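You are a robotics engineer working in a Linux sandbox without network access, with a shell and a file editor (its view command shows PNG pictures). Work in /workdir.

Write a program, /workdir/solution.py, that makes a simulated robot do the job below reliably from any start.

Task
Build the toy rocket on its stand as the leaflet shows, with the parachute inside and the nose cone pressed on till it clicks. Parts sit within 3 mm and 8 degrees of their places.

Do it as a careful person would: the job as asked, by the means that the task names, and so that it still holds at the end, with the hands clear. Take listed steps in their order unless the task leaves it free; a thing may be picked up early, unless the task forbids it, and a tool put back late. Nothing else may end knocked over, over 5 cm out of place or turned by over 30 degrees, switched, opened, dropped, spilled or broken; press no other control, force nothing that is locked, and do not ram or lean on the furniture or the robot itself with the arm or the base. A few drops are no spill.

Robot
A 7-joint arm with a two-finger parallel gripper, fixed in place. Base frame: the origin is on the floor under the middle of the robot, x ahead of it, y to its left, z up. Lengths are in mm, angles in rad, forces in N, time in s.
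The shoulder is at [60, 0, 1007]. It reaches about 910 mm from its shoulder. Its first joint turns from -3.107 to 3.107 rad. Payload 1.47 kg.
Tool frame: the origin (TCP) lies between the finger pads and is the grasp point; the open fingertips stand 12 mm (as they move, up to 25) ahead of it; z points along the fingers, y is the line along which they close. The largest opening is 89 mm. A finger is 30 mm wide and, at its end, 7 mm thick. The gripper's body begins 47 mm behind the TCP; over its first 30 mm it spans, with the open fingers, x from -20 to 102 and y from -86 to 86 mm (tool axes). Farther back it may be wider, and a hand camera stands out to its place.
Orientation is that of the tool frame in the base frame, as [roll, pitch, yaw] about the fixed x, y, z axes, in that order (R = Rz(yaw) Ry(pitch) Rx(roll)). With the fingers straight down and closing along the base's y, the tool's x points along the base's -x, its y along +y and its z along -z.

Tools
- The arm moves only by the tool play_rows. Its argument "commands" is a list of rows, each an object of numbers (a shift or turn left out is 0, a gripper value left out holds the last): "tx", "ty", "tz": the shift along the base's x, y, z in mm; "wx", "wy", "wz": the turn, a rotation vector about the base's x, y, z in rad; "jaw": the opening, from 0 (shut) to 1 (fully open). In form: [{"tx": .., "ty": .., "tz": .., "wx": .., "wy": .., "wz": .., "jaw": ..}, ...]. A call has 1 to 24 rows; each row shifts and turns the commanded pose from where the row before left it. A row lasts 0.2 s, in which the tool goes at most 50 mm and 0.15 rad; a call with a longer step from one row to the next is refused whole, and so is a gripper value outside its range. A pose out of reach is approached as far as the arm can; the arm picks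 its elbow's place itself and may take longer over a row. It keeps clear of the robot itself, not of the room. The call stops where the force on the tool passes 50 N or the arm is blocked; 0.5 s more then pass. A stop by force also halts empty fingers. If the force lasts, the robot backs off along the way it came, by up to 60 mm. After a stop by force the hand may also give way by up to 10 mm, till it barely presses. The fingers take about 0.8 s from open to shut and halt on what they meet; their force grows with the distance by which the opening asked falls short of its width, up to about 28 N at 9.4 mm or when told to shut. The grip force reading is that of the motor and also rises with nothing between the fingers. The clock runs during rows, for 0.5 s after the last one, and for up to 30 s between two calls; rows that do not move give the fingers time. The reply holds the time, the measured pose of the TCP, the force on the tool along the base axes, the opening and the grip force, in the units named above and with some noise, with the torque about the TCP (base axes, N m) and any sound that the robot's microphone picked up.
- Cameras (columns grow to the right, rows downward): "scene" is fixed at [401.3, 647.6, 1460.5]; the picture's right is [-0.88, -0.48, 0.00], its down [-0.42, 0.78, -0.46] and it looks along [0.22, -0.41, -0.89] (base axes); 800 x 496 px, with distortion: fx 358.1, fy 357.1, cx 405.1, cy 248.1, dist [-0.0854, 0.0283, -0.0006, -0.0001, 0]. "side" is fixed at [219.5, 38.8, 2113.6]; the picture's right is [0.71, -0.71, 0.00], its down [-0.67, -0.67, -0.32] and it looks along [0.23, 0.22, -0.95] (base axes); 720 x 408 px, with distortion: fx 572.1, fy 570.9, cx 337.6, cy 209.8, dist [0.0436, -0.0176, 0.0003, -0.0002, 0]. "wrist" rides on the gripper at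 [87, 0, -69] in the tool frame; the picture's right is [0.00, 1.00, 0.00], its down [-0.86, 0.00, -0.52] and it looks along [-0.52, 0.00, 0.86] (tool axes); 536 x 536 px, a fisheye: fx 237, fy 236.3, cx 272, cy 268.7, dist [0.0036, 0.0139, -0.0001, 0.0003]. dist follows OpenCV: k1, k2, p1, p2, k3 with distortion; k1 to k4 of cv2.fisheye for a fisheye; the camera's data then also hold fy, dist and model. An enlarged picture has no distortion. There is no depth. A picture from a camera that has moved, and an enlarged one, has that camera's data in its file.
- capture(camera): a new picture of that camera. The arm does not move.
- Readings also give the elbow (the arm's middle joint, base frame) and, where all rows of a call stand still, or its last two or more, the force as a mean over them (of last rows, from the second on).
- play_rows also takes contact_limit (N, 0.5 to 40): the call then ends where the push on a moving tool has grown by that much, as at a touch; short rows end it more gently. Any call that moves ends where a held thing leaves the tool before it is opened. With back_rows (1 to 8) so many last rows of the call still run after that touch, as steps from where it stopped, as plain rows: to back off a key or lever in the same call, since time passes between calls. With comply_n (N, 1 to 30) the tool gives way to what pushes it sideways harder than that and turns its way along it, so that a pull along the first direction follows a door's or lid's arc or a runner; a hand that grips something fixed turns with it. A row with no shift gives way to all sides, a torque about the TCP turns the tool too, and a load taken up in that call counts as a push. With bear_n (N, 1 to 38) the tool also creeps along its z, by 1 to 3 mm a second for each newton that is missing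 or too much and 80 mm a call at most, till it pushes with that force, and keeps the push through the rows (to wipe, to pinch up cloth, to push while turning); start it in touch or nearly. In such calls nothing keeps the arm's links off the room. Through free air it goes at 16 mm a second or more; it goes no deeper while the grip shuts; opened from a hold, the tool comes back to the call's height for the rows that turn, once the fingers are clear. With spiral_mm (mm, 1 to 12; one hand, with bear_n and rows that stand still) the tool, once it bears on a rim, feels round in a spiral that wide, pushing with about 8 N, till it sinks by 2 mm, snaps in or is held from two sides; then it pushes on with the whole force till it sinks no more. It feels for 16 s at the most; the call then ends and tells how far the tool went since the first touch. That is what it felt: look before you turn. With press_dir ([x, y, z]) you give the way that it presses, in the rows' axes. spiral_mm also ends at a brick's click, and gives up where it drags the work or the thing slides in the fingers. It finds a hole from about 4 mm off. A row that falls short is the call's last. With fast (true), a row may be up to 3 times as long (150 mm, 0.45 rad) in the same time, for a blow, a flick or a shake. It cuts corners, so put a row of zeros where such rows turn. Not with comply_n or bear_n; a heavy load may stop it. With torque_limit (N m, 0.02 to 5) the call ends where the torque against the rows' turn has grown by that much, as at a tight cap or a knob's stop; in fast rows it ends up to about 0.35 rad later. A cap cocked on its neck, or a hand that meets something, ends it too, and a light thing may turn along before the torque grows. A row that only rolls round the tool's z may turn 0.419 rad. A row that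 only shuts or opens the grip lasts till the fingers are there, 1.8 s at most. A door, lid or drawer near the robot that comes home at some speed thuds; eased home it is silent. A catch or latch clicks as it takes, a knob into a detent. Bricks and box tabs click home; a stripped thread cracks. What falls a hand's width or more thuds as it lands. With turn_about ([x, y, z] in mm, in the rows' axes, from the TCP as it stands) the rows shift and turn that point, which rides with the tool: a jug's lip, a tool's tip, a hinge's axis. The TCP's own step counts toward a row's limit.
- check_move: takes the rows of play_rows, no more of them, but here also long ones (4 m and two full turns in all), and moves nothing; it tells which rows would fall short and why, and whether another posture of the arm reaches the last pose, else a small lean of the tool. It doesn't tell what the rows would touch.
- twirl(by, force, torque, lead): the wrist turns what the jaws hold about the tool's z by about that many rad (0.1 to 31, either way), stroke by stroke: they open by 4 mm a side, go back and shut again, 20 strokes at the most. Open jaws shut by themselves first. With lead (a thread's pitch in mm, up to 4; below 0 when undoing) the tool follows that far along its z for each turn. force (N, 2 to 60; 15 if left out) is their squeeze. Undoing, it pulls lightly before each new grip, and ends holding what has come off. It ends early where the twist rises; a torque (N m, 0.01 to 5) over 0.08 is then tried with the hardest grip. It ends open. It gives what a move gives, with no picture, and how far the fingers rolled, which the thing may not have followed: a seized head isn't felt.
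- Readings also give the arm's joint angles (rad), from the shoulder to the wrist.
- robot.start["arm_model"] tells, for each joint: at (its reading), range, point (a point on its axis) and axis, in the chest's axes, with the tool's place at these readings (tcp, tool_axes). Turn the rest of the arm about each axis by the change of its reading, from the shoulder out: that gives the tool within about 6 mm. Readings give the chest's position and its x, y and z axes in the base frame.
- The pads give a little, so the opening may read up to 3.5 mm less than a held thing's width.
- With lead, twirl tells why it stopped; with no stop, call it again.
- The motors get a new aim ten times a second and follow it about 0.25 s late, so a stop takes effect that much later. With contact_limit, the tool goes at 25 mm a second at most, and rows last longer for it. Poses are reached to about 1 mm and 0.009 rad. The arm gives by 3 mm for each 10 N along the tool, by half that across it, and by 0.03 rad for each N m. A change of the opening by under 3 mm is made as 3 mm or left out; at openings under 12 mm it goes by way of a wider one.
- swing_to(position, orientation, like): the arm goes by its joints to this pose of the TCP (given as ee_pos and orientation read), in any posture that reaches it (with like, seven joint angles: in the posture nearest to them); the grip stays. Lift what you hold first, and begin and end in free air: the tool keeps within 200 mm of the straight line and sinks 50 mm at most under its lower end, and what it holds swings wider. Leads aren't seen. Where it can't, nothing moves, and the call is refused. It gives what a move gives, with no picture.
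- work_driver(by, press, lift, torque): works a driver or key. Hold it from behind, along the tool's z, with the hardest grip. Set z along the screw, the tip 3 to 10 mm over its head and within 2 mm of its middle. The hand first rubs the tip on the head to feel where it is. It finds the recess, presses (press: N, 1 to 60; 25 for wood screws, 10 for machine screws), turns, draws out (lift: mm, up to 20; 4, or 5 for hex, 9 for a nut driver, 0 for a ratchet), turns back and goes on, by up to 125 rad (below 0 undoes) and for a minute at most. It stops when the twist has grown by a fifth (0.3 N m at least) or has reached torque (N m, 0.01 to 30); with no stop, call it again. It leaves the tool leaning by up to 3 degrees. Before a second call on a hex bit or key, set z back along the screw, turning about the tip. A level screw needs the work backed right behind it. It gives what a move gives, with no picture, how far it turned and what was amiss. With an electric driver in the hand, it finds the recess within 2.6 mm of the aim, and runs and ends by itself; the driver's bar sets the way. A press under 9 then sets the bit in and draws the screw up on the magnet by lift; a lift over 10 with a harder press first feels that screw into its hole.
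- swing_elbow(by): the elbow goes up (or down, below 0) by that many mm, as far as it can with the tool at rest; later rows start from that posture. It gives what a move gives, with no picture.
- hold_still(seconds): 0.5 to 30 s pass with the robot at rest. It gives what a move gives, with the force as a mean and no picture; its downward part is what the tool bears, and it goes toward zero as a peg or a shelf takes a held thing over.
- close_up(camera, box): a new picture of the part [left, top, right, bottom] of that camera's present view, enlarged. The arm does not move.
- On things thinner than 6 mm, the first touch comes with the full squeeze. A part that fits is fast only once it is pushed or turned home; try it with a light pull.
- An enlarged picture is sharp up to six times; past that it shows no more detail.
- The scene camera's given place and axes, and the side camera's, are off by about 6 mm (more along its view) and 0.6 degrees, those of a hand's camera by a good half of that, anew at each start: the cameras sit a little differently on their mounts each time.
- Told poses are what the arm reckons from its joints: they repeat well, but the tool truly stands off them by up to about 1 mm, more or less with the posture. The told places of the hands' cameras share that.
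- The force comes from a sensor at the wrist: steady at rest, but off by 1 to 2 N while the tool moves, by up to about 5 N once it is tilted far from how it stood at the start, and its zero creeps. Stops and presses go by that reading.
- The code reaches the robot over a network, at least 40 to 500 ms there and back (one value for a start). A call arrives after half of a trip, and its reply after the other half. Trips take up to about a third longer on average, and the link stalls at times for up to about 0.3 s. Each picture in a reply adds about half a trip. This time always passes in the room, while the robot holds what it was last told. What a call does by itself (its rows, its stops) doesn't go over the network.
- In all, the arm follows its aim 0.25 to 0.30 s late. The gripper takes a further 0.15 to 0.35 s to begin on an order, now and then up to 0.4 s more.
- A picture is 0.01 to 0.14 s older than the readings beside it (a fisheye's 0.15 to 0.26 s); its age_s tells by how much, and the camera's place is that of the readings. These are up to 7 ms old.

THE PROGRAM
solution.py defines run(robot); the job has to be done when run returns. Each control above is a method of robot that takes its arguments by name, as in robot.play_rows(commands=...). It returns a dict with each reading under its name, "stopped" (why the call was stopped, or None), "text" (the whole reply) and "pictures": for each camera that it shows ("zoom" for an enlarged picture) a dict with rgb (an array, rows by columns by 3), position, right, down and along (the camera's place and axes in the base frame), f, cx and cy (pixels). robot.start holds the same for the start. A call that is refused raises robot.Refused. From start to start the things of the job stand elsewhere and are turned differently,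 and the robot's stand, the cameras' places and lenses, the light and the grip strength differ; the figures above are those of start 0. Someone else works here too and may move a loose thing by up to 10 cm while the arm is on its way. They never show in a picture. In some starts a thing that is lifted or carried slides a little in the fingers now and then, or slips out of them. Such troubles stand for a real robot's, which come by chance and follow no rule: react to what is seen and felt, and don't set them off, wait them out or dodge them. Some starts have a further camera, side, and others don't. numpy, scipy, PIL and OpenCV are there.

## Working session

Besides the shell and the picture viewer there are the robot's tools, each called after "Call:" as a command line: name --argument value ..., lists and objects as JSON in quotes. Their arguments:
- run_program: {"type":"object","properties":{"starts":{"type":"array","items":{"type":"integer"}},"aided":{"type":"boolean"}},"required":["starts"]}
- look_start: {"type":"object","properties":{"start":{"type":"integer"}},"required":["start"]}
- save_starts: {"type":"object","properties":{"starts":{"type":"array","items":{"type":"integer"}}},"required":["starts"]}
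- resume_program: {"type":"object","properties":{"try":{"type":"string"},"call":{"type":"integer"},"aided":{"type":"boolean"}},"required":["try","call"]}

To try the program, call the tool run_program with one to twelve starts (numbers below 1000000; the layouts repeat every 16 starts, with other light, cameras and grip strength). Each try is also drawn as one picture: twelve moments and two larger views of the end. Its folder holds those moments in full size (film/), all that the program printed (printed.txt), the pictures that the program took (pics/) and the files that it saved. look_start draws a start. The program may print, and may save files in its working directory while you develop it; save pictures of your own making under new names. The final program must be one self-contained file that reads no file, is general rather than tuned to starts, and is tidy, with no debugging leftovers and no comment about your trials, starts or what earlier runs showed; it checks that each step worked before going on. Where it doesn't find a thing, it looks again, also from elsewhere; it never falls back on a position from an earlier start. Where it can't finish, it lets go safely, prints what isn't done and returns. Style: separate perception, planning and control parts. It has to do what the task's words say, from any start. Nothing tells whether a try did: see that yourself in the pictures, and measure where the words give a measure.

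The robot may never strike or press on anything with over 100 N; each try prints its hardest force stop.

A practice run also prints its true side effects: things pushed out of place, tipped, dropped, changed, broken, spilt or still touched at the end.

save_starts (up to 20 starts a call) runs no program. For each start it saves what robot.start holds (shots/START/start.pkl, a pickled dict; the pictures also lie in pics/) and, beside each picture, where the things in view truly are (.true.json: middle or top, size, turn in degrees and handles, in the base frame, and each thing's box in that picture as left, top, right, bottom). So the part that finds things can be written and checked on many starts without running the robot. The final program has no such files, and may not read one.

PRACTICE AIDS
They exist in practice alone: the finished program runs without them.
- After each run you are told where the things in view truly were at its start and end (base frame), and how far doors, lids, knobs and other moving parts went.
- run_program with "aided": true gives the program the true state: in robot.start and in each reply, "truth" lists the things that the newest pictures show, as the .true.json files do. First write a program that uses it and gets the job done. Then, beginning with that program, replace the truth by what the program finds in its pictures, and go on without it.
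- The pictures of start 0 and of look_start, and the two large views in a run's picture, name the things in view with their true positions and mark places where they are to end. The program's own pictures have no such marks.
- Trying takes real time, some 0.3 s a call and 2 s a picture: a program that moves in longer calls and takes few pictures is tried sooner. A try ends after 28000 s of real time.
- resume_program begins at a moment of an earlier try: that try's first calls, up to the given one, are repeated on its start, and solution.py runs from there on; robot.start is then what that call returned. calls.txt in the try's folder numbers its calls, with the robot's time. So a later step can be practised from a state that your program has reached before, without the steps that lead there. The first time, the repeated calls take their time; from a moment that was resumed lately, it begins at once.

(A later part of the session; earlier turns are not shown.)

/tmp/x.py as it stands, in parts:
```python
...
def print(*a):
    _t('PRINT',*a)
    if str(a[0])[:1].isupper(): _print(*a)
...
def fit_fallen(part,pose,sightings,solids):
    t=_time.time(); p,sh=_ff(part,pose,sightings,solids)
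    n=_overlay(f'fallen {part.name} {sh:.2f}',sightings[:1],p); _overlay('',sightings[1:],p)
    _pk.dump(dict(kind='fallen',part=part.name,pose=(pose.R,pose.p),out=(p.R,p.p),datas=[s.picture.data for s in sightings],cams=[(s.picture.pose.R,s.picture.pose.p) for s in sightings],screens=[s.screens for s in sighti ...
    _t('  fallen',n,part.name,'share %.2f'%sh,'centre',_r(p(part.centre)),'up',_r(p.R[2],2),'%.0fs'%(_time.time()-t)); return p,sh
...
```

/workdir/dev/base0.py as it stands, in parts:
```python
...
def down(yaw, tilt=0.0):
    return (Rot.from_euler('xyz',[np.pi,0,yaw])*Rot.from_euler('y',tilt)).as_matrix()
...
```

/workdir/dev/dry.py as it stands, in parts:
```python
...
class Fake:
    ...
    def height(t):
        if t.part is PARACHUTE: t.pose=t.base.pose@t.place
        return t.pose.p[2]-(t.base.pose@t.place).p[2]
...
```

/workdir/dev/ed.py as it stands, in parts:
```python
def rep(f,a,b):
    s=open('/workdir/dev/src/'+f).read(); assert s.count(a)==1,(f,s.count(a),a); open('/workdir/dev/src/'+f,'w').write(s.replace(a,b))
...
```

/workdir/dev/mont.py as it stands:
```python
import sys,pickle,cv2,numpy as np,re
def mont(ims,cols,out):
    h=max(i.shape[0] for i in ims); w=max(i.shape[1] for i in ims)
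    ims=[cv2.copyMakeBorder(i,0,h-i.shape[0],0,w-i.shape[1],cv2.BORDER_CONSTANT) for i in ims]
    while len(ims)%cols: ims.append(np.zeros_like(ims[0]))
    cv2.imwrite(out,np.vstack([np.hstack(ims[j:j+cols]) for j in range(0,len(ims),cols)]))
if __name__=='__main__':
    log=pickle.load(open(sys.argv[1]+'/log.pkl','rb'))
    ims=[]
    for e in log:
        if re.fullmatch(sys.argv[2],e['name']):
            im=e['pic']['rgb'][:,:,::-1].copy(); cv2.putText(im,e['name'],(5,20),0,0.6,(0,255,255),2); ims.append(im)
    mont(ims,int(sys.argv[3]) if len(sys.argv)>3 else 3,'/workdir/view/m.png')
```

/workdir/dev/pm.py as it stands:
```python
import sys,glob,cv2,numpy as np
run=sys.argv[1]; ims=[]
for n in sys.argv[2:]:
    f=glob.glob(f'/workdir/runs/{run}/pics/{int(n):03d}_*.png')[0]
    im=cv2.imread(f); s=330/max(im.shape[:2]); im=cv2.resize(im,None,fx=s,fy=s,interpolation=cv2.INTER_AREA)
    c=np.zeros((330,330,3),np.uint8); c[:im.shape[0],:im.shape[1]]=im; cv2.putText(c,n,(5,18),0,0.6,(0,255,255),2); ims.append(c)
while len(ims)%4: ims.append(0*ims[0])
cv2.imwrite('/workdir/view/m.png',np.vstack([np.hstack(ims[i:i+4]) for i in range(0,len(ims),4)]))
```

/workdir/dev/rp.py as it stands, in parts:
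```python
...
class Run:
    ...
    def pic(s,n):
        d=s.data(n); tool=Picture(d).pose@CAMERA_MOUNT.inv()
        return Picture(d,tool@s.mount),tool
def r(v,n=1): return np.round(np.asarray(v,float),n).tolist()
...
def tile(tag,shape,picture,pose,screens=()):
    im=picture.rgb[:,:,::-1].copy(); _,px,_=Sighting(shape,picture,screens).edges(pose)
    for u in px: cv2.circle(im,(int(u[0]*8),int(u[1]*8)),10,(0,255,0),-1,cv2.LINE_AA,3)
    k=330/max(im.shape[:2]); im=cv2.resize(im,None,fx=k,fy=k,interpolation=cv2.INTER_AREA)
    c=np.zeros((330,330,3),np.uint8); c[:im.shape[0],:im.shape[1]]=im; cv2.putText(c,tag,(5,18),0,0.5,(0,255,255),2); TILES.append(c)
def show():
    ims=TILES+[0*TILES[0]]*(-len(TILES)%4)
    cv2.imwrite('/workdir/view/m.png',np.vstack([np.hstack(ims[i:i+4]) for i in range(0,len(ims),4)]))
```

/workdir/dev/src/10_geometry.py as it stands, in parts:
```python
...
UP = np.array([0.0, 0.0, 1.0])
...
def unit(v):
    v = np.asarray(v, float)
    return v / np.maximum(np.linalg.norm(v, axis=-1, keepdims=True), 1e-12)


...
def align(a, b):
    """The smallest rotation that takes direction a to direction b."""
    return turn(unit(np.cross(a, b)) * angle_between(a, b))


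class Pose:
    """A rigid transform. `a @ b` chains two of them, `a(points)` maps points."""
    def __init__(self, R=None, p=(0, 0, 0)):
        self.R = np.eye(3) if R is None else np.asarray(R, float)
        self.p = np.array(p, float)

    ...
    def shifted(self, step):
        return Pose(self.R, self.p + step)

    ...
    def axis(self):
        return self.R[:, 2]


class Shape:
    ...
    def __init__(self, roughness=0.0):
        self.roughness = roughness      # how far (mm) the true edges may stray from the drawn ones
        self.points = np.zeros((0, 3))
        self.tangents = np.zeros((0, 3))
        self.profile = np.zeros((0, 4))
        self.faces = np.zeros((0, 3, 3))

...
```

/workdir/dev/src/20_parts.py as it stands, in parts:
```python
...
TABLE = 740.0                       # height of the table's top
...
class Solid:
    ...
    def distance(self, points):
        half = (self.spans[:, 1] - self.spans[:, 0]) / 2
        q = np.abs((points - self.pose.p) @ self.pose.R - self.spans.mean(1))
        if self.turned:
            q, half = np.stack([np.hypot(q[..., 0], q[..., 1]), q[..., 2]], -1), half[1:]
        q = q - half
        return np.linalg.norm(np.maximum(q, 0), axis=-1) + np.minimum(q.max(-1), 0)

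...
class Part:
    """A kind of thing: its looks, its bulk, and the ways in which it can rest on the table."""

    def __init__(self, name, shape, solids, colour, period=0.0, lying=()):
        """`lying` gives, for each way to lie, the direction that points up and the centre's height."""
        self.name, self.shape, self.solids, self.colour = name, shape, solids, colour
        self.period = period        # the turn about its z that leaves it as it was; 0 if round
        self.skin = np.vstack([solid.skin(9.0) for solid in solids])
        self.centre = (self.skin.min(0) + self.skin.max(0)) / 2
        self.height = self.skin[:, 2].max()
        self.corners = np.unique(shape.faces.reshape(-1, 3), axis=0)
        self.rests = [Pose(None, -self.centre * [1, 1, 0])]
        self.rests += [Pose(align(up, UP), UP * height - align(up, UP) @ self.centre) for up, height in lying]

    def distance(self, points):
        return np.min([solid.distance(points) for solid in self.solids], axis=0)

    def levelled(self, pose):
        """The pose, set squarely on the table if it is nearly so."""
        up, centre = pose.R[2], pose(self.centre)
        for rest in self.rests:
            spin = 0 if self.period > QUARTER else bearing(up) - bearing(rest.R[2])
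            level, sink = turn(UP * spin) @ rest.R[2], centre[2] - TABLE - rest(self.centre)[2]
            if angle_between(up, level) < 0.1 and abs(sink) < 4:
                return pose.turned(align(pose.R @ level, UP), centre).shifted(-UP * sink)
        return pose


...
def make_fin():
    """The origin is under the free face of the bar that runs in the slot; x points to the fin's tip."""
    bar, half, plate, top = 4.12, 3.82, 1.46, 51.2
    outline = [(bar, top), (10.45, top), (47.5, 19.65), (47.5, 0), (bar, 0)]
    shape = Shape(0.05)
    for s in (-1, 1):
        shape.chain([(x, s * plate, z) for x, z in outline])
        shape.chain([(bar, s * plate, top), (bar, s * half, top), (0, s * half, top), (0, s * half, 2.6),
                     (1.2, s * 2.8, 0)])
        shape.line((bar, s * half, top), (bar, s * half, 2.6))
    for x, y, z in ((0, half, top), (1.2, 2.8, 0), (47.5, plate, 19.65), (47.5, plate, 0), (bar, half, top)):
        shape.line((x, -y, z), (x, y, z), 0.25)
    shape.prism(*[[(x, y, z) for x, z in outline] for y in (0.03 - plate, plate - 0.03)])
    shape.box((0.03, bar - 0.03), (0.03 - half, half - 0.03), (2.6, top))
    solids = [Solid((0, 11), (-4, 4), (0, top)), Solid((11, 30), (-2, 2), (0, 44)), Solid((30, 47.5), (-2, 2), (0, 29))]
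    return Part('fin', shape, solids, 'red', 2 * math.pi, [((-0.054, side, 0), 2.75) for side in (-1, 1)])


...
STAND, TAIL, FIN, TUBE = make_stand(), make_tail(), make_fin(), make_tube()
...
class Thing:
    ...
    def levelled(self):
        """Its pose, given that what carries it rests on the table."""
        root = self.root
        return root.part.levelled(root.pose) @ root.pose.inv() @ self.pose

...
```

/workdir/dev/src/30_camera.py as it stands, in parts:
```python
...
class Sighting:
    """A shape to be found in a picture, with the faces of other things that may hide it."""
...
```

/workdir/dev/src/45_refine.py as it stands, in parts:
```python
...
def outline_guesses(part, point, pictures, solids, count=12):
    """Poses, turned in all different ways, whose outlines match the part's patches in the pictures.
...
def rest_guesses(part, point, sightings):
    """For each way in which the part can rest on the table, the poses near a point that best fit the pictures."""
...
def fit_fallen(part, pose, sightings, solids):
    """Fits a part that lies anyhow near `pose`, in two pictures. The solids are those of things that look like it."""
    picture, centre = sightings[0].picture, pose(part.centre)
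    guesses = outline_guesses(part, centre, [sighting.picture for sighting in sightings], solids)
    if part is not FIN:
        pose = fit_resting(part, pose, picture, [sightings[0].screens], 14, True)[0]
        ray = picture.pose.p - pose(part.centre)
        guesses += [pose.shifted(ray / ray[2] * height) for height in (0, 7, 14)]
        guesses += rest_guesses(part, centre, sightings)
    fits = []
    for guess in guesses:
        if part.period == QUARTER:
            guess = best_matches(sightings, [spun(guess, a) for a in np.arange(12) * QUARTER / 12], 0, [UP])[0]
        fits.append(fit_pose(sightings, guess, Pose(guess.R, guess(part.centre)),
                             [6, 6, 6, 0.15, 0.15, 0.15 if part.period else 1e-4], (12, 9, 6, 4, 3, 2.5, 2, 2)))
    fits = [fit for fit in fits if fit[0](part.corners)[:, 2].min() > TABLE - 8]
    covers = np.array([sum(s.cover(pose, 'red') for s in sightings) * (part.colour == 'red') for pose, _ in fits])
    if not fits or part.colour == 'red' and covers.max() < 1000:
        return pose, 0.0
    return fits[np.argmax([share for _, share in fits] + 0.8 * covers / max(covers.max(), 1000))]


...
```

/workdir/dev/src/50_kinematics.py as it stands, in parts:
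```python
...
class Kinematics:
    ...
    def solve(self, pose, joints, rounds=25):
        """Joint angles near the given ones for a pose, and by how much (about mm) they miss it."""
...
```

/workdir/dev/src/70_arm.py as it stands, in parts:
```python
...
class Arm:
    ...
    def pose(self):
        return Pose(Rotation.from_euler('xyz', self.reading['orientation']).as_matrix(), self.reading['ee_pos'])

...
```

```bash
cd /workdir; cat dev/src/40_survey.py; python3 - <<'E'
import re
L=open('/workdir/runs/040_start129/calls.txt').read().split('\n')
print('\n'.join(L[95:260:1])[:3800].replace('\n',' | '))
E
```

```text
# ======================================================================================
# Perception: finding things on the table
# ======================================================================================

def ramp(values, zero, one):
    return np.clip((values - zero) / (one - zero), 0, 1)


def colour_maps(rgb):
    """How much each pixel looks like each of the kit's colours, with the blue table as the yardstick."""
    smooth = cv2.GaussianBlur(rgb.astype(np.float32), (0, 0), 0.8) + 4
    red, green, blue = np.log(smooth).transpose(2, 0, 1)
    warm, yellow, light = red - green, green - blue, smooth.max(2)
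    table = (warm + yellow < -0.27) & (light > 60)
    if table.mean() > 0.03:
        warm, yellow = warm - np.median(warm[table]) - 0.26, yellow - np.median(yellow[table]) - 0.19
        light = light / np.median(light[table])
    else:
        light = light / 160
    tint = warm + yellow
    grey = ramp(np.abs(warm) + np.abs(yellow), 0.32, 0.2)
    return {'table': ramp(tint, -0.22, -0.34) * ramp(tint, -1.0, -0.8) * ramp(light, 0.5, 0.68),
            'dark': np.maximum(ramp(light, 0.68, 0.5) * ramp(tint, 0.3, 0.15), grey * ramp(light, 1.0, 0.8)),
            'white': grey * ramp(light, 0.8, 1.0),
            'red': ramp(warm - 0.6 * np.maximum(yellow, 0), 0.3, 0.6),
            'orange': ramp(tint, 0.5, 1.1) * ramp(yellow - 0.4 * warm, -0.05, 0.15),
            'wood': ramp(yellow, 0.12, 0.25) * ramp(tint, 1.4, 1.0)}


def silhouette(picture, solids, grow=0):
    mask = np.zeros(picture.rgb.shape[:2], np.uint8)
    for solid in solids:
        pixels = picture.project(solid.skin(20))
        pixels = pixels[pixels[:, 0] > -1e3].round().astype(np.int32)
        if len(pixels) > 2:
            hull = cv2.convexHull(pixels)
            cv2.fillConvexPoly(mask, hull, 1)
            cv2.polylines(mask, [hull], True, 1, 1 + 2 * grow)
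    return mask > 0


def distractions(part, others):
    """The solids of the things that could be taken for the part. It may lie on the holder or the stand."""
    floors = () if part in (HOLDER, STAND) else (HOLDER,) if part is TAIL else (HOLDER, STAND)
    return [solid for other in others if other.part not in floors for solid in other.solids]


class Overview:
    """A whole picture of the hand camera, sorted by colour."""

    def __init__(self, picture, hand):
        self.picture = picture
        self.colours = picture.colours()
        rows, columns = np.indices(picture.rgb.shape[:2])
        x, y = (columns - picture.centre[0]) / picture.focal[0], (rows - picture.centre[1]) / picture.focal[1]
        self.open = (np.hypot(x, y) < 1.08) & (y < 0.58) & ~silhouette(picture, hand, 3)


class Evidence:
    """What some overviews tell about one kind of part, leaving out what the other things cover."""

    def __init__(self, part, views, others):
        solids = distractions(part, others)
        self.part, self.pictures = part, [view.picture for view in views]
        share = 0.45 if part is TUBE else 0.65
        self.images = [share * view.colours[part.colour] + (1 - share) * (1 - view.colours['table']) for view in views]
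        self.masks = [view.open & ~silhouette(view.picture, solids, 1) for view in views]

    def score(self, pose):
        """By how much the part's outline holds more of its colour than the surroundings do (up to 1),
        and how many whole outlines' worth of it are in view."""
        solids = Thing(self.part, pose).solids
        inside, around, seen = [], [], 0.0
        for picture, image, mask in zip(self.pictures, self.images, self.masks):
            outline = silhouette(picture, solids)
            inside.append(image[outline & mask])
            around.append(image[silhouette(picture, solids, 6) & ~silhouette(picture, solids, 2) & mask])
            seen += len(inside[-1]) / max(outline.sum(), 1)
        inside, around = np.concatenate(inside), np.concatenate(around)
        return float(inside.sum() / (len(inside) + 40) - (around.sum() + 10) / (len(around) + 20)), seen

    def climb(self, pose):
        """The best score and pose near the given one."""
        best = self.score(pose)[0], pose
        for step in (8, 4):
            trials = [best[1].shifted(step * heading(k * QUARTER)) for k in range(4)]
            best = max([best] + [(self.score(trial)[0], trial) for trial in trials], key=first)
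        return best

    def candidates(self, table, step=5.0):
        """Poses on the table where level cuts through the part hold its colour, and the rims around don't."""
        part = self.part
        grid = plane_grid(np.maximum(table.corners.min(0), -950), np.minimum(table.corners.max(0), 1050), step)
        allowed = table.depth(grid) > max(8, 0.5 * np.ptp(part.skin[:, :2], axis=0).min() - 10)
        half = step * math.ceil((np.linalg.norm((part.skin - part.centre), axis=1).max() + 20) / step)
        patch = plane_grid((-half, -half), (half, half), step)
        for rest in part.rests:
            if rest.axis[2] < 0.9:
                levels, span = [rest(part.centre)[2]], 2 * math.pi
            else:
                levels = [6] if part in (STAND, HOLDER, LEAFLET) else part.height * np.array([0.1, 0.4, 0.7])
                span = part.period if part.period > QUARTER else 0.1
            poses = [Pose.upright(0, 0, TABLE, yaw) @ rest for yaw in np.arange(0, span, 0.13 if half > 100 else 0.26)]
            scores = np.zeros((len(poses), *allowed.shape), np.float32)
            for level in levels:
                cut = blend_views(self.pictures, self.images, self.masks, grid + UP * level)
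                for score, pose in zip(scores, poses):
                    distance = part.distance(pose.inv()(patch + UP * level))
                    inside, around = distance < 0, (distance > 3) & (distance < 17)
                    score += cv2.filter2D(cut, -1, inside / inside.sum() - around / around.sum()) * allowed
            for _ in range(3):
                k, row, column = np.unravel_index(np.argmax(scores), scores.shape)
                yield poses[k].shifted(grid[row, column] * [1, 1, 0])
                scores[:, np.linalg.norm(grid - grid[row, column], axis=-1) < 45] = 0

    def search(self, table):
        """Likely poses of the part with their scores, the best first."""
        rough = sorted(self.candidates(table), key=lambda pose: -self.score(pose)[0])
        return sorted(map(self.climb, rough[:4]), key=lambda entry: -entry[0])


def find_leaflet(views, table):
    """The leaflet's pose, and the share of its outline that lies on edges."""
    sightings = [Sighting(LEAFLET.shape, view.picture) for view in views]
    guesses = []
    for pose in Evidence(LEAFLET, views, []).candidates(table, 10.0):
        centre = pose(LEAFLET.centre)
        facing = 0 if pose.R[:, 0] @ (centre - SHOULDER) > 0 else math.pi
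        guesses += [pose.turned(turn(UP * (facing + angle)), centre) for angle in np.arange(-4, 5) * 0.035]
    guesses = best_matches(sightings, guesses, 60, np.eye(3)[:2])[:3]
    fits = [fit_pose(sightings, guess, guess, [10, 10, 0.5, 0.001, 0.001, 0.03], (5, 4, 3, 2)) for guess in guesses]
    return max(fits, key=second)


def blend_views(pictures, images, masks, points):
    """The mean of the images at a grid of points, over the pictures that show them."""
    total, count = 0.03, 0.1
    for picture, image, mask in zip(pictures, images, masks):
        pixels = picture.project(points).astype(np.float32)
        total = total + cv2.remap((image * mask).astype(np.float32), pixels, None, cv2.INTER_LINEAR)
        count = count + cv2.remap(mask.astype(np.float32), pixels, None, cv2.INTER_LINEAR)
    return total / count


def plane_grid(low, high, step):
    x, y = np.meshgrid(np.arange(low[0], high[0] + 1, step), np.arange(low[1], high[1] + 1, step))
    return np.stack([x, y, np.full(x.shape, TABLE)], -1)


class TableTop:
    """The outline of the blue table."""

    def __init__(self, views):
        grid = plane_grid((-700, -1300), (1400, 1300), 10)
        blue = blend_views(*zip(*[(view.picture, view.colours['table'], view.open) for view in views]), grid)
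        blue = cv2.morphologyEx((blue > 0.6).astype(np.uint8), cv2.MORPH_OPEN, np.ones((3, 3)))
        count, labels, stats, _ = cv2.connectedComponentsWithStats(blue)
        self.corners = None
        if count > 1 and stats[1:, cv2.CC_STAT_AREA].max() > 300:
            points = grid[labels == 1 + np.argmax(stats[1:, cv2.CC_STAT_AREA])]
            self.corners = cv2.convexHull(points[:, :2].astype(np.float32))[:, 0].astype(float)

    def depth(self, points):
        """How far inside the outline the points are."""
        sides = unit(np.roll(self.corners, -1, 0) - self.corners)
        inward = np.c_[-sides[:, 1], sides[:, 0]]
        return (np.asarray(points)[..., :2] @ inward.T - (self.corners * inward).sum(1)).min(-1)
96 143.8 s play_rows | 97 145.6 s play_rows | 98 147.0 s swing_to | 99 147.2 s capture | 100 147.4 s close_up | 101 150.3 s play_rows | 102 153.4 s swing_to | 103 155.3 s play_rows | 104 155.4 s close_up | 105 156.4 s play_rows | 106 159.1 s play_rows | 107 160.4 s play_rows | 108 161.7 s play_rows | 109 162.9 s play_rows | 110 164.8 s play_rows | 111 166.7 s play_rows | 112 169.2 s play_rows | 113 169.3 s close_up | 114 171.7 s play_rows | 115 171.8 s close_up | 116 173.7 s play_rows | 117 176.0 s play_rows | 118 177.3 s play_rows | 119 178.7 s play_rows | 120 180.0 s play_rows | 121 181.3 s play_rows | 122 182.6 s play_rows | 123 183.9 s play_rows | 124 185.2 s play_rows | 125 187.2 s play_rows | 126 188.7 s play_rows | 127 190.2 s play_rows | 128 191.7 s play_rows | 129 193.2 s play_rows | 130 194.8 s play_rows | 131 196.3 s play_rows | 132 197.8 s play_rows | 133 199.2 s play_rows | 134 200.7 s play_rows | 135 202.2 s play_rows | 136 203.7 s play_rows | 137 205.2 s play_rows | 138 206.7 s play_rows | 139 208.2 s play_rows | 140 209.6 s play_rows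 | 141 211.1 s play_rows | 142 212.6 s play_rows | 143 214.1 s play_rows | 144 215.5 s play_rows | 145 216.6 s play_rows | 146 217.9 s play_rows | 147 219.6 s play_rows | 148 219.8 s close_up | 149 222.3 s play_rows | 150 224.0 s play_rows | 151 226.7 s swing_to | 152 226.8 s capture | 153 227.0 s close_up | 154 229.6 s play_rows | 155 232.9 s swing_to | 156 234.8 s play_rows | 157 234.9 s close_up | 158 236.0 s play_rows | 159 238.7 s play_rows | 160 239.9 s play_rows | 161 241.2 s play_rows | 162 242.5 s play_rows | 163 244.0 s play_rows | 164 245.9 s play_rows | 165 247.8 s play_rows | 166 251.8 s play_rows | 167 253.5 s hold_still | 168 254.2 s play_rows | 169 256.1 s play_rows | 170 258.5 s swing_to | 171 258.6 s capture | 172 258.8 s close_up | 173 262.3 s play_rows | 174 262.4 s capture | 175 264.9 s play_rows | 176 265.0 s close_up | 177 266.6 s swing_to | 178 266.7 s close_up | 179 270.5 s play_rows | 180 273.7 s swing_to | 181 275.5 s play_rows | 182 275.9 s close_up | 183 276.9 s play_rows | 184 279.6 s play_rows | 185 281.3 s play_rows | 186 283.2 s play_rows | 187 285.2 s play_rows | 188 286.7 s play_rows | 189 288.4 s hold_still | 190 290.4 s play_rows | 191 292.3 s play_rows | 192 295.0 s swing_to | 193 295.1 s capture | 194 295.4 s close_up | 195 297.6 s play_rows | 196 297.8 s capture | 197 300.2 s play_rows | 198 300.3 s close_up | 199 301.8 s swing_to | 200 302.0 s close_up | 201 305.1 s play_rows | 202 305.2 s close_up | 203 307.3 s swing_to | 204 307.5 s close_up | 205 312.2 s play_rows | 206 312.3 s capture | 207 315.6 s play_rows | 208 315.8 s close_up | 209 317.8 s swing_to | 210 317.9 s close_up | 211 322.7 s play_rows | 212 322.9 s capture | 213 325.1 s swing_to | 214 325.2 s capture | 215 327.5 s swing_to | 216 327.7 s capture | 217 330.8 s swing_to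 | 218 330.9 s capture | 219 331.1 s close_up | 220 331.5 s capture | 221 334.0 s play_rows | 222 334.1 s close_up | 223 336.2 s swing_to | 224 336.3 s close_up | 225 340.4 s play_rows | 226 340.5 s close_up | 227 342.0 s swing_to | 228 342.1 s close_up | 229 346.2 s play_rows | 230 346.3 s capture | 231 349.1 s swing_to | 232 349.2 s capture | 233 351.7 s swing_to | 234 351.9 s capture | 235 354.9 s swing_to | 236 355.0 s capture | 237 357.7 s swing_to | 238 357.8 s close_up | 239 360.0 s swing_to | 240 360.1 s close_up | 241 364.3 s play_rows | 242 366.4 s play_rows | 243 366.5 s capture | 244 366.7 s close_up | 245 368.9 s play_rows | 246 369.1 s capture | 247 371.5 s play_rows | 248 371.6 s close_up | 249 373.0 s swing_to | 250 373.1 s close_up | 251 375.6 s play_rows | 252 375.8 s close_up | 253 377.9 s swing_to | 254 378.0 s close_up | 255 382.9 s play_rows | 256 383.0 s capture | 257 386.3 s play_rows | 258 386.4 s close_up | 259 387.7 s swing_to | 260 387.8 s close_up
```

```bash
cd /workdir; ls runs/040_start129/pics/{1[5-9]?,2[01]?}_*.png | xargs -n1 basename | tr '\n' ' '; python3 dev/pm.py 040_start129 $(ls runs/040_start129/pics/{1[6-9]?,20?}_*.png | xargs -n1 basename | cut -c1-3 | head -16)
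```

```text
177_zoom.png 182_wrist.png 183_zoom.png 187_zoom.png 203_wrist.png 204_zoom.png 206_wrist.png 208_zoom.png 211_zoom.png 215_zoom.png 
```

View /workdir/view/m.png

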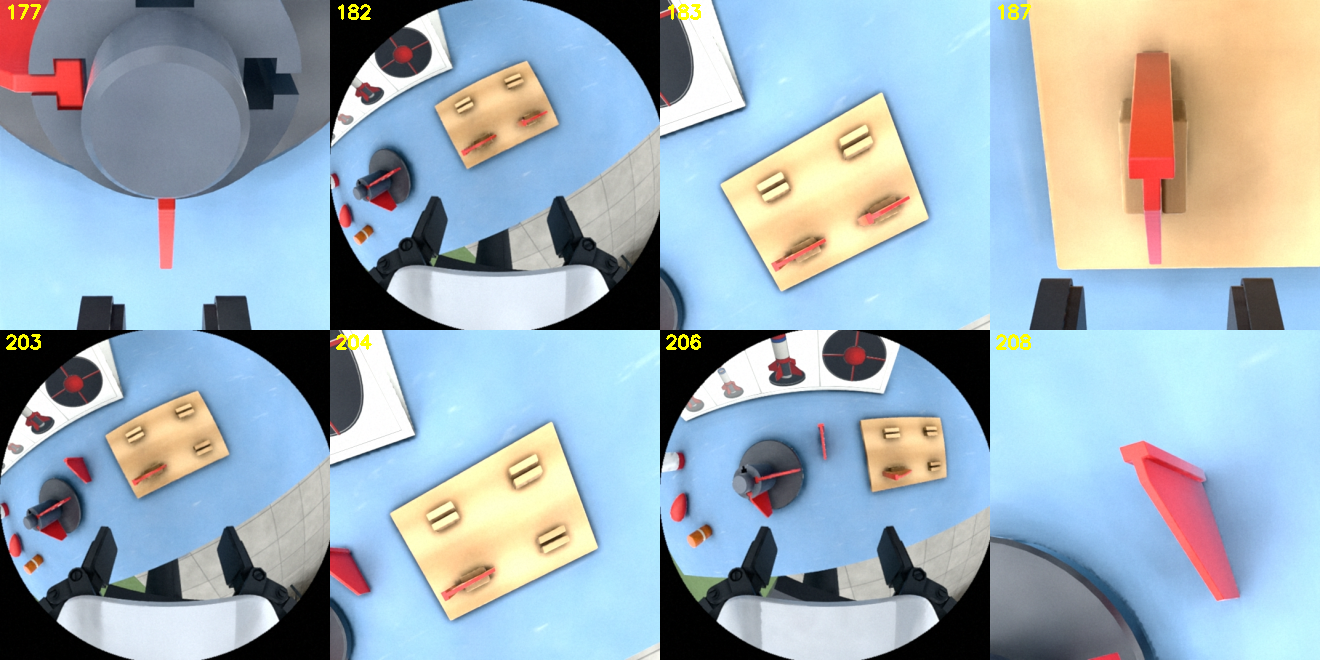

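```bash
cd /workdir/dev; ls; cat x_drop.py; cat > t_pair.py <<'E'
exec(open('/workdir/dev/rp.py').read())
import time
R=Run('040_start129')
def meet(ps):
    A=0;b=0
    for p in ps:
        d=unit(p.pose.R@np.r_[(np.array(p.rgb.shape[1::-1])/2-p.centre)/p.focal,1]); M=np.eye(3)-np.outer(d,d); A=A+M; b=b+M@p.pose.p
    return np.linalg.solve(A,b)
for a,b in ((1051,1053),(1062,1064),(1066,1068),(1072,1074)):
    ps=[R.pic(n)[0] for n in (a,b)]; c=meet(ps); print(a,b,r(c))
    S=[Sighting(FIN.shape,p) for p in ps]
    t=time.time(); pose,share=fit_fallen(FIN,Pose(None,c-FIN.centre),S,[]); print('  ',r(pose(FIN.centre)),r(pose.R[2],2),round(share,2),round(time.time()-t,1))
    for p in ps: tile(f'{a} {share:.2f}',FIN.shape,p,pose)
show()
E
python3 t_pair.py
```

```text
bak
base0.py
build.sh
chk.py
chk_hand.py
cov.py
data.py
dry.py
dryall.sh
ed.py
fal.py
fuzz.py
fz.sh
lf.py
m1.pkl
m1.py
m2.pkl
m2.py
m3.pkl
m3.py
m4.py
m5.py
metro.py
mkworld.py
mont.py
ov.py
ovz.py
pm.py
rp.py
sm.py
sm.sh
src
sv.py
svs.sh
t92.py
t93.py
t_cal.py
t_cmp.py
t_col.py
t_fin.py
t_find.py
t_held.py
t_leaf.py
t_plan.py
t_rest.py
t_slots.py
tr.sh
trace.txt
truth.py
worlds.pkl
x_collect.py
x_dbg.py
x_drop.py
x_move.py
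x_none.py
x_nudge.py
x_stand.py
x_survey.py

# ---- practice only: lets parts go in mid-air, to have fallen parts to recover
_DROPS={'fin':1,'tail section':1,'body tube':1,'parachute':1,'nose cone':1}; _STOP_AFTER=''; _done={}
_ins=Fitter.insert
def _ins2(self,base,place):
    b,arm=self.bench,self.arm; t=b.held
    if _done.get(id(t),0)<_DROPS.get(t.part.name,0):
        _done[id(t)]=_done.get(id(t),0)+1
        rng=np.random.default_rng(int(abs(arm.pose.p).sum()*10))
        arm.slide(raised(arm.aim,75+(110 if t.part in (NOSE,PARACHUTE) else 0)*rng.integers(2)),20)
        way=(base.pose.p-arm.aim.p)*[1,1,0]; share=rng.uniform(0,0.9)**1.5
        if t.part in (NOSE,PARACHUTE) and arm.aim.p[2]<TABLE+200: share=min(share,max(0,1-170/np.linalg.norm(way)))
        arm.play(blend(arm.stance,arm.stance+np.r_[way*share+UP*15,0,0,0],35),rest=0)
        arm.play([arm.aim.shifted(unit(way)*12*k) for k in range(1,5)],opening=b.grip.width+25); arm.wait(0.5)
        b.held,t.pose=None,arm.pose@b.offset; b.lose(t); raise Trouble(f'the {t.part.name} was DROPPED')
    return _ins(self,base,place)
Fitter.insert=_ins2
_cp=Builder.complete
def _cp2(self,things,base):
    if _STOP_AFTER=='fin' and things[0].part not in (TAIL,FIN): return
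    return _cp(self,things,base)
Builder.complete=_cp2
1051 1053 [540.5, 287.3, 778.8]
   [511.0, 270.5, 764.2] [0.4, -0.73, -0.56] 0.37 0.9
1062 1064 [517.0, 271.3, 761.1]
   [509.4, 269.6, 762.9] [0.54, -0.77, -0.35] 0.5 0.9
1066 1068 [508.7, 268.5, 780.7]
   [509.1, 269.4, 767.9] [-0.49, 0.76, 0.43] 0.31 0.8
1072 1074 [529.0, 244.3, 783.2]
   [508.9, 267.8, 772.6] [-0.41, 0.7, 0.58] 0.3 0.9
```

```bash
cd /workdir/dev; cat ed.py; cat fal.py | head -60; cat t_fin.py | head -40; cat t_rest.py | head -30
```

```text
def rep(f,a,b):
    s=open('/workdir/dev/src/'+f).read(); assert s.count(a)==1,(f,s.count(a),a); open('/workdir/dev/src/'+f,'w').write(s.replace(a,b))
def between(f,a,b,new):
    """replace from the start of a up to (not including) b"""
    s=open('/workdir/dev/src/'+f).read(); assert s.count(a)==1,(f,s.count(a),a); i=s.index(a); j=s.index(b,i+1) if b else len(s)
    open('/workdir/dev/src/'+f,'w').write(s[:i]+new+s[j:])
import sys,cv2,glob,pickle,time,numpy as np
from mont import mont
src=''.join(open(f).read() for f in sorted(glob.glob('/workdir/dev/src/*.py'))); exec(src)
PARTS={p.name:p for p in (STAND,TAIL,FIN,TUBE,PARACHUTE,NOSE,HOLDER)}
def cases(pats):
    for pat in pats:
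        run,_,n=pat.partition(':')
        for f in sorted(glob.glob(f'/workdir/runs/{run}/o{int(n):03d}.pkl' if n else f'/workdir/runs/{run}*/o*.pkl')):
            d=pickle.load(open(f,'rb'))
            if d['kind']!='fallen': continue
            d['P']=PARTS[d['part']]; d['S']=[Sighting(d['P'].shape,Picture(a,Pose(*c)),[s]) for a,c,s in zip(d['datas'],d['cams'],d['screens'])]
            d['sol']=[Solid(*s[0],turned=s[1],pose=Pose(s[2],s[3])) for s in d['solids']]; d['name']=f.split('/')[-2].replace('_start','/')+':'+f[-7:-4]
            yield d
def draw(s,pose,tag,size=390,img=None):
    im=s.picture.rgb[:,:,::-1].copy() if img is None else img
    for u in s.edges(pose)[1]: cv2.circle(im,(int(u[0]*8),int(u[1]*8)),7,(0,255,0),-1,cv2.LINE_AA,3)
    im=cv2.resize(im,(size,size),interpolation=cv2.INTER_AREA); cv2.putText(im,tag,(4,16),0,0.5,(0,0,0),2); return im
if __name__=='__main__':
    ims=[]
    for d in cases(sys.argv[1:]):
        t=time.time(); p,sh=fit_fallen(d['P'],Pose(*d['pose']),d['S'],d['sol'])
        print(d['name'],d['part'][:4],'%.2f'%sh,p(d['P'].centre).round(1),p.R[2].round(2),'%.0fs'%(time.time()-t))
        ims+=[draw(s,p,d['name']+' %.2f'%sh) for s in d['S']]
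    mont(ims[:16],4,'/workdir/view/m.png')
import sys,pickle,glob
sys.path.insert(0,'/workdir')
import numpy as np
src=''.join(open(f).read() for f in sorted(glob.glob('/workdir/dev/src/*.py')))
exec(src)
for f in sys.argv[1:]:
    d=pickle.load(open(f,'rb'))
    if d['part']!='fin': continue
    pic=Picture(d['data'],Pose(*d['cam'])); pose=Pose(*d['pose'])
    if d['kind']=='held':
        s=[Sighting(FIN.shape,pic,[hand_shape(d['width']).faces])]
        for spread in ([3,.2,3,.004,.06,.004],[.5,.2,3,.004,.03,.004],[.5,.2,.5,.004,.01,.004]):
            p,sh=fit_pose(s,pose,Pose(None,UP*8),spread)
            print(f[-20:],'held',spread[0],spread[2],'foot moved',(pose.inv()@p).p.round(2),turn_vector((pose.inv()@p).R).round(3),round(sh,2))
    else:
        s=[Sighting(FIN.shape,pic,d['screens'])]
        for z in (1,.3,.1):
            p,sh=fit_pose(s,Pose(d['out'][0],np.r_[d['out'][1][:2],752]),Pose(None,pose(FIN.centre)),[8,8,z,.004,.004,.15])
            print(f[-20:],'rest',z,(Pose(*d['out']).inv()@p).p.round(2),p.p.round(2),round(sh,2))
import sys,pickle,glob,re,time
import numpy as np
def load(d):
    g={}; exec(''.join(open(f).read() for f in sorted(glob.glob(d+'/*.py'))),g); return g
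A,B=load('/workdir/dev/bak/src_027'),load('/workdir/dev/src'); n=0; t0=time.time()
for d in sorted(glob.glob(f'/workdir/runs/{sys.argv[1]}_start*')):
    for o in re.findall(r'  fit (o\d+) ',open(d+'/trace.txt').read()):
        k=pickle.load(open(f'{d}/{o}.pkl','rb')); res=[]
        if k['rough']: continue
        for g in (A,B):
            part=[p for p in g.values() if isinstance(p,g['Part']) and p.name==k['part']][0]; P=g['Pose']
            p,sh=g['fit_resting'](part,P(*k['pose']),g['Picture'](k['data'],P(*k['cam'])),k['screens'],k['reach'],False)
            res.append((p(part.skin),sh,p.p-k['pose'][1]))
        n+=1; dif=np.linalg.norm(res[0][0]-res[1][0],axis=1).max()
        if dif>.7: print(d[-11:],o,k['part'][:4],'diff %.1f'%dif,'share %.2f %.2f'%(res[0][1],res[1][1]),res[0][2].round(1),res[1][2].round(1))
print(n,'compared',round(time.time()-t0),'s')
```

```bash
cd /workdir/dev; python3 - <<'E'
from ed import *
rep('20_parts.py','''    def __init__(self, name, shape, solids, colour, period=0.0, lying=()):
        """`lying` gives, for each way to lie, the direction that points up and the centre's height."""
''','''    def __init__(self, name, shape, solids, colour, period=0.0, lying=(), perching=()):
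        """`lying` gives, for each way to lie, the direction that points up and the centre's height.
        `perching` does so for the ways in which the part may land, but is never set down."""
        def resting(up, height):
            return Pose(align(up, UP), UP * height - align(up, UP) @ self.centre)

''')
rep('20_parts.py','''        self.rests = [Pose(None, -self.centre * [1, 1, 0])]
        self.rests += [Pose(align(up, UP), UP * height - align(up, UP) @ self.centre) for up, height in lying]
''','''        self.rests = [Pose(None, -self.centre * [1, 1, 0]), *itertools.starmap(resting, lying)]
        self.perches = list(itertools.starmap(resting, perching))
''')
rep('20_parts.py','''    return Part('fin', shape, solids, 'red', 2 * math.pi, [((-0.054, side, 0), 2.75) for side in (-1, 1)])''',
'''    return Part('fin', shape, solids, 'red', 2 * math.pi, [((-0.054, side, 0), 2.75) for side in (-1, 1)],
                [((1, 0, 0), 23.75), ((-0.648, 0, -0.761), 10.9), ((0, 0, -1), 25.6)])''')
rep('45_refine.py','''    for rest in part.rests:
        yaws = [0] if rest.axis[2] > 0.9 else np.arange(48) * math.pi / 24
''','''    for rest in part.rests + part.perches:
        yaws = [0] if rest.axis[2] > 0.9 and part is not FIN else np.arange(48) * math.pi / 24
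''')
rep('45_refine.py','''    guesses = outline_guesses(part, centre, [sighting.picture for sighting in sightings], solids)
    if part is not FIN:
''','''    guesses = outline_guesses(part, centre, [sighting.picture for sighting in sightings], solids)
    guesses += rest_guesses(part, centre, sightings)
    if part is not FIN:
''')
rep('45_refine.py','''        guesses += [pose.shifted(ray / ray[2] * height) for height in (0, 7, 14)]
        guesses += rest_guesses(part, centre, sightings)
''','''        guesses += [pose.shifted(ray / ray[2] * height) for height in (0, 7, 14)]
''')
E
grep -n "def align" -A12 src/10_geometry.py; python3 t_pair.py
```

```text
49:def align(a, b):
50-    """The smallest rotation that takes direction a to direction b."""
51-    return turn(unit(np.cross(a, b)) * angle_between(a, b))
52-
53-
54-class Pose:
55-    """A rigid transform. `a @ b` chains two of them, `a(points)` maps points."""
56-
57-    def __init__(self, R=None, p=(0, 0, 0)):
58-        self.R = np.eye(3) if R is None else np.asarray(R, float)
59-        self.p = np.array(p, float)
60-
61-    @staticmethod
1051 1053 [540.5, 287.3, 778.8]
   [520.5, 276.6, 752.8] [-0.66, 0.01, -0.75] 0.3 9.7
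1062 1064 [517.0, 271.3, 761.1]
   [509.5, 274.3, 767.0] [0.0, 0.0, 1.0] 0.93 9.7
1066 1068 [508.7, 268.5, 780.7]
   [509.3, 274.4, 767.1] [0.0, -0.0, 1.0] 0.89 9.8
1072 1074 [529.0, 244.3, 783.2]
   [505.3, 252.1, 768.7] [1.0, -0.01, 0.01] 0.69 9.0
```

View /workdir/view/m.png

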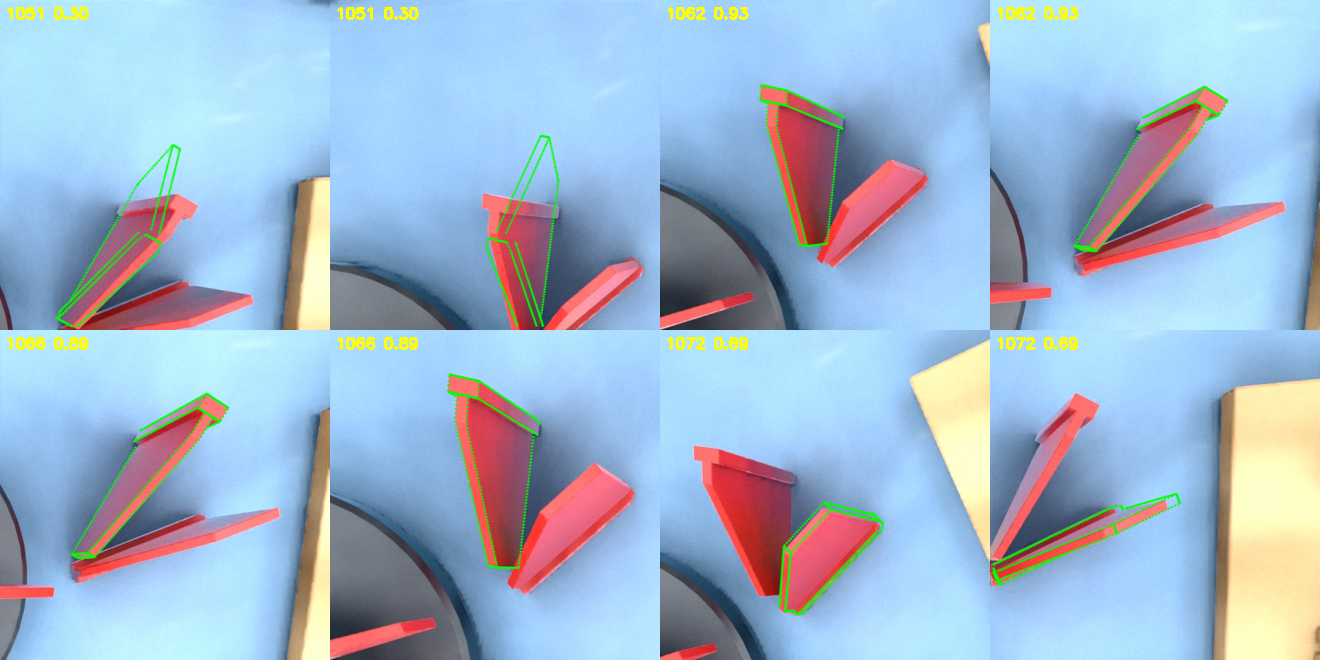

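```bash
cd /workdir/dev; python3 - <<'E'
from ed import *
rep('20_parts.py','''[((1, 0, 0), 23.75), ((-0.648, 0, -0.761), 10.9), ((0, 0, -1), 25.6)])''','''[((1, 0, 0), 23.75), ((-0.648, 0, -0.761), 10.9)])''')
rep('20_parts.py','''        for rest in self.rests:
            spin''','''        for rest in self.rests + self.perches:
            spin''')
rep('45_refine.py','''    """Fits a part that lies anyhow near `pose`, in two pictures. The solids are those of things that look like it."""
''','''    """Fits a part that lies anyhow near `pose`, in two pictures. The solids are those of things that look like it."""
    def possible(fit):
        corners = fit[0](part.corners)
        outside = np.all([solid.distance(corners) > 1.5 for solid in solids], axis=0)
        return corners[:, 2].min() > TABLE - 8 and outside.mean() > 0.25

''')
rep('45_refine.py','''    fits = [fit for fit in fits if fit[0](part.corners)[:, 2].min() > TABLE - 8]
''','''    fits = list(filter(possible, fits))
''')
E
cat > t_fal2.py <<'E'
import sys,pickle,glob,time,numpy as np
def load(d):
    g={}; exec(''.join(open(f).read() for f in sorted(glob.glob(d+'/*.py'))),g); return g
A,B=load('/workdir/dev/bak/src_040'),load('/workdir/dev/src'); n=0; k0=int(sys.argv[1])
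fs=sorted(glob.glob('/workdir/runs/*/o*.pkl'))
for f in fs[k0::2]:
    try: d=pickle.load(open(f,'rb'))
    except Exception: continue
    if d.get('kind')!='fallen' or 'solids' not in d: continue
    res=[]
    for g in (A,B):
        P=g['Pose']; part=[p for p in g.values() if isinstance(p,g['Part']) and p.name==d['part']][0]
        S=[g['Sighting'](part.shape,g['Picture'](a,P(*c)),[s]) for a,c,s in zip(d['datas'],d['cams'],d['screens'])]
        sol=[g['Solid'](*s[0],turned=s[1],pose=P(s[2],s[3])) for s in d['solids']]
        p,sh=g['fit_fallen'](part,P(*d['pose']),S,sol); p=part.levelled(p); res.append((p(part.skin) if d['part']=='fin' else p(np.array([[0,0,0],[0,0,60.]])),sh,g['convincing'](part,sh),p(part.centre),p.R[2]))
    n+=1; dif=np.linalg.norm(res[0][0]-res[1][0],axis=1).max()
    if (dif>1.5 and (res[0][2] or res[1][2])) or res[0][2]!=res[1][2]: print(f[14:-4],d['part'][:4],'diff %.1f'%dif,'share %.2f %.2f'%(res[0][1],res[1][1]),res[0][3].round(0),res[0][4].round(2),res[1][3].round(0),res[1][4].round(2),flush=True)
print(n,'compared')
E
ls /workdir/runs/*/o*.pkl | wc -l; (OMP_NUM_THREADS=1 timeout 3000 python3 t_fal2.py 0 > /tmp/f0.txt 2>&1 & OMP_NUM_THREADS=1 timeout 3000 python3 t_fal2.py 1 > /tmp/f1.txt 2>&1; wait); cat /tmp/f0.txt /tmp/f1.txt
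```

```text
11478
Still running in the background as job /tmp/bash_jobs.1000/f1a0da811acb (pid 16026).
```

```bash
cat /tmp/f0.txt /tmp/f1.txt; ls /tmp/bash_jobs.1000/f1a0da811acb; ps aux | grep t_fal2 | head -3
```

```text
021_start2/o060 fin diff 70.9 share 0.00 0.86 [506. 243. 766.] [0. 0. 1.] [509. 241. 764.] [ 1.  0. -0.]
022_start3/o061 fin diff 70.7 share 0.16 0.92 [624. 182. 748.] [-0.72 -0.15 -0.68] [623. 182. 746.] [-0.18  0.98 -0.08]
022_start5/o043 fin diff 1.6 share 0.97 0.97 [561. 221. 752.] [-0.64 -0.   -0.77] [561. 221. 751.] [-0.65 -0.   -0.76]
024_start14/o029 fin diff 4.9 share 0.80 0.80 [570. 388. 747.] [-0.68 -0.   -0.74] [570. 388. 751.] [-0.65 -0.   -0.76]
028_start10/o049 fin diff 27.6 share 0.40 0.75 [583. 259. 753.] [-0.22  0.8   0.56] [587. 255. 744.] [-0.04  0.99  0.1 ]
028_start10/o058 fin diff 89.2 share 0.28 0.65 [612. 264. 752.] [-0.13  0.99 -0.12] [585. 255. 743.] [-0.05  1.    0.  ]
028_start10/o076 fin diff 89.1 share 0.45 0.78 [613. 265. 754.] [-0.31  0.94 -0.15] [585. 256. 743.] [-0.05  1.    0.  ]
028_start10/o094 fin diff 72.4 share 0.33 0.87 [580. 258. 754.] [ 0.58 -0.82 -0.01] [584. 256. 743.] [-0.05  1.   -0.  ]
028_start10/o111 fin diff 15.7 share 0.52 0.65 [582. 257. 748.] [-0.13  0.94  0.33] [583. 256. 743.] [-0.05  1.   -0.  ]
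029_start5/o074 fin diff 76.1 share 0.25 0.85 [294. 397. 771.] [-0.58 -0.26  0.77] [275. 406. 743.] [-0.05  1.    0.  ]
022_start3/o073 fin diff 7.0 share 0.72 0.89 [622. 182. 748.] [-0.33  0.94 -0.09] [623. 182. 745.] [-0.18  0.98 -0.08]
023_start3/o067 fin diff 72.7 share 0.47 0.85 [639. 220. 747.] [ 0.13  0.99 -0.01] [640. 202. 746.] [-0.15 -0.98 -0.09]
024_start14/o050 fin diff 4.3 share 0.59 0.59 [542. 344. 748.] [-0.67 -0.   -0.74] [542. 344. 751.] [-0.65 -0.   -0.76]
028_start10/o064 fin diff 89.0 share 0.29 0.70 [612. 264. 753.] [-0.18  0.98 -0.13] [585. 255. 743.] [-0.05  1.    0.  ]
028_start10/o082 fin diff 89.4 share 0.32 0.70 [613. 265. 752.] [-0.11  0.99 -0.06] [585. 255. 743.] [-0.05  1.    0.  ]
028_start10/o099 fin diff 72.0 share 0.37 0.93 [580. 258. 755.] [ 0.58 -0.82 -0.04] [584. 256. 743.] [-0.05  1.    0.  ]
pid
stderr
stdout
waiter
agent    16033  0.0  0.0   7696  3204 ?        S    23:02   0:00 timeout 3000 python3 t_fal2.py 0
agent    16034  0.0  0.0   7696  3256 ?        S    23:02   0:00 timeout 3000 python3 t_fal2.py 1
```

```bash
tail -n +11 /tmp/f0.txt; echo; tail -n +7 /tmp/f1.txt; cd /workdir/dev; python3 fal.py 024_start14:29 024_start14:50 021_start2:60 022_start3:61 028_start10:94 029_start5:74 023_start3:67 022_start5:43
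```

```text
032_start73/o168 fin diff 76.9 share 0.00 0.57 [602. 280. 766.] [0. 0. 1.] [588. 260. 764.] [ 1. -0.  0.]
032_start73/o388 fin diff 69.4 share 0.00 0.74 [602. 280. 766.] [0. 0. 1.] [589. 258. 765.] [0.98 0.06 0.18]
220 compared

032_start73/o362 fin diff 79.6 share 0.00 0.72 [606. 280. 766.] [0. 0. 1.] [591. 258. 762.] [ 0.99 -0.12  0.09]
032_start74/o030 fin diff 14.0 share 0.44 0.56 [690. 361. 782.] [-0.09  0.12  0.99] [691. 361. 771.] [-0.02 -0.01  1.  ]
262 compared
024/14:029 fin 0.80 [570.5 388.4 747.4] [-0.68 -0.   -0.74] 11s
024/14:050 fin 0.59 [542.  344.  747.7] [-0.67 -0.   -0.74] 12s
021/2:060 fin 0.86 [509.4 240.6 763.6] [ 1.    0.01 -0.  ] 10s
022/3:061 fin 0.92 [623.  182.2 746.2] [-0.18  0.98 -0.08] 12s
028/10:094 fin 0.87 [584.1 256.2 744.1] [-0.06  1.    0.03] 11s
029/5:074 fin 0.85 [275.4 406.1 744.1] [-0.05  1.    0.02] 10s
023/3:067 fin 0.85 [639.8 202.  745.7] [-0.15 -0.98 -0.09] 12s
022/5:043 fin 0.97 [561.2 221.4 752.2] [-0.64 -0.   -0.77] 12s
```

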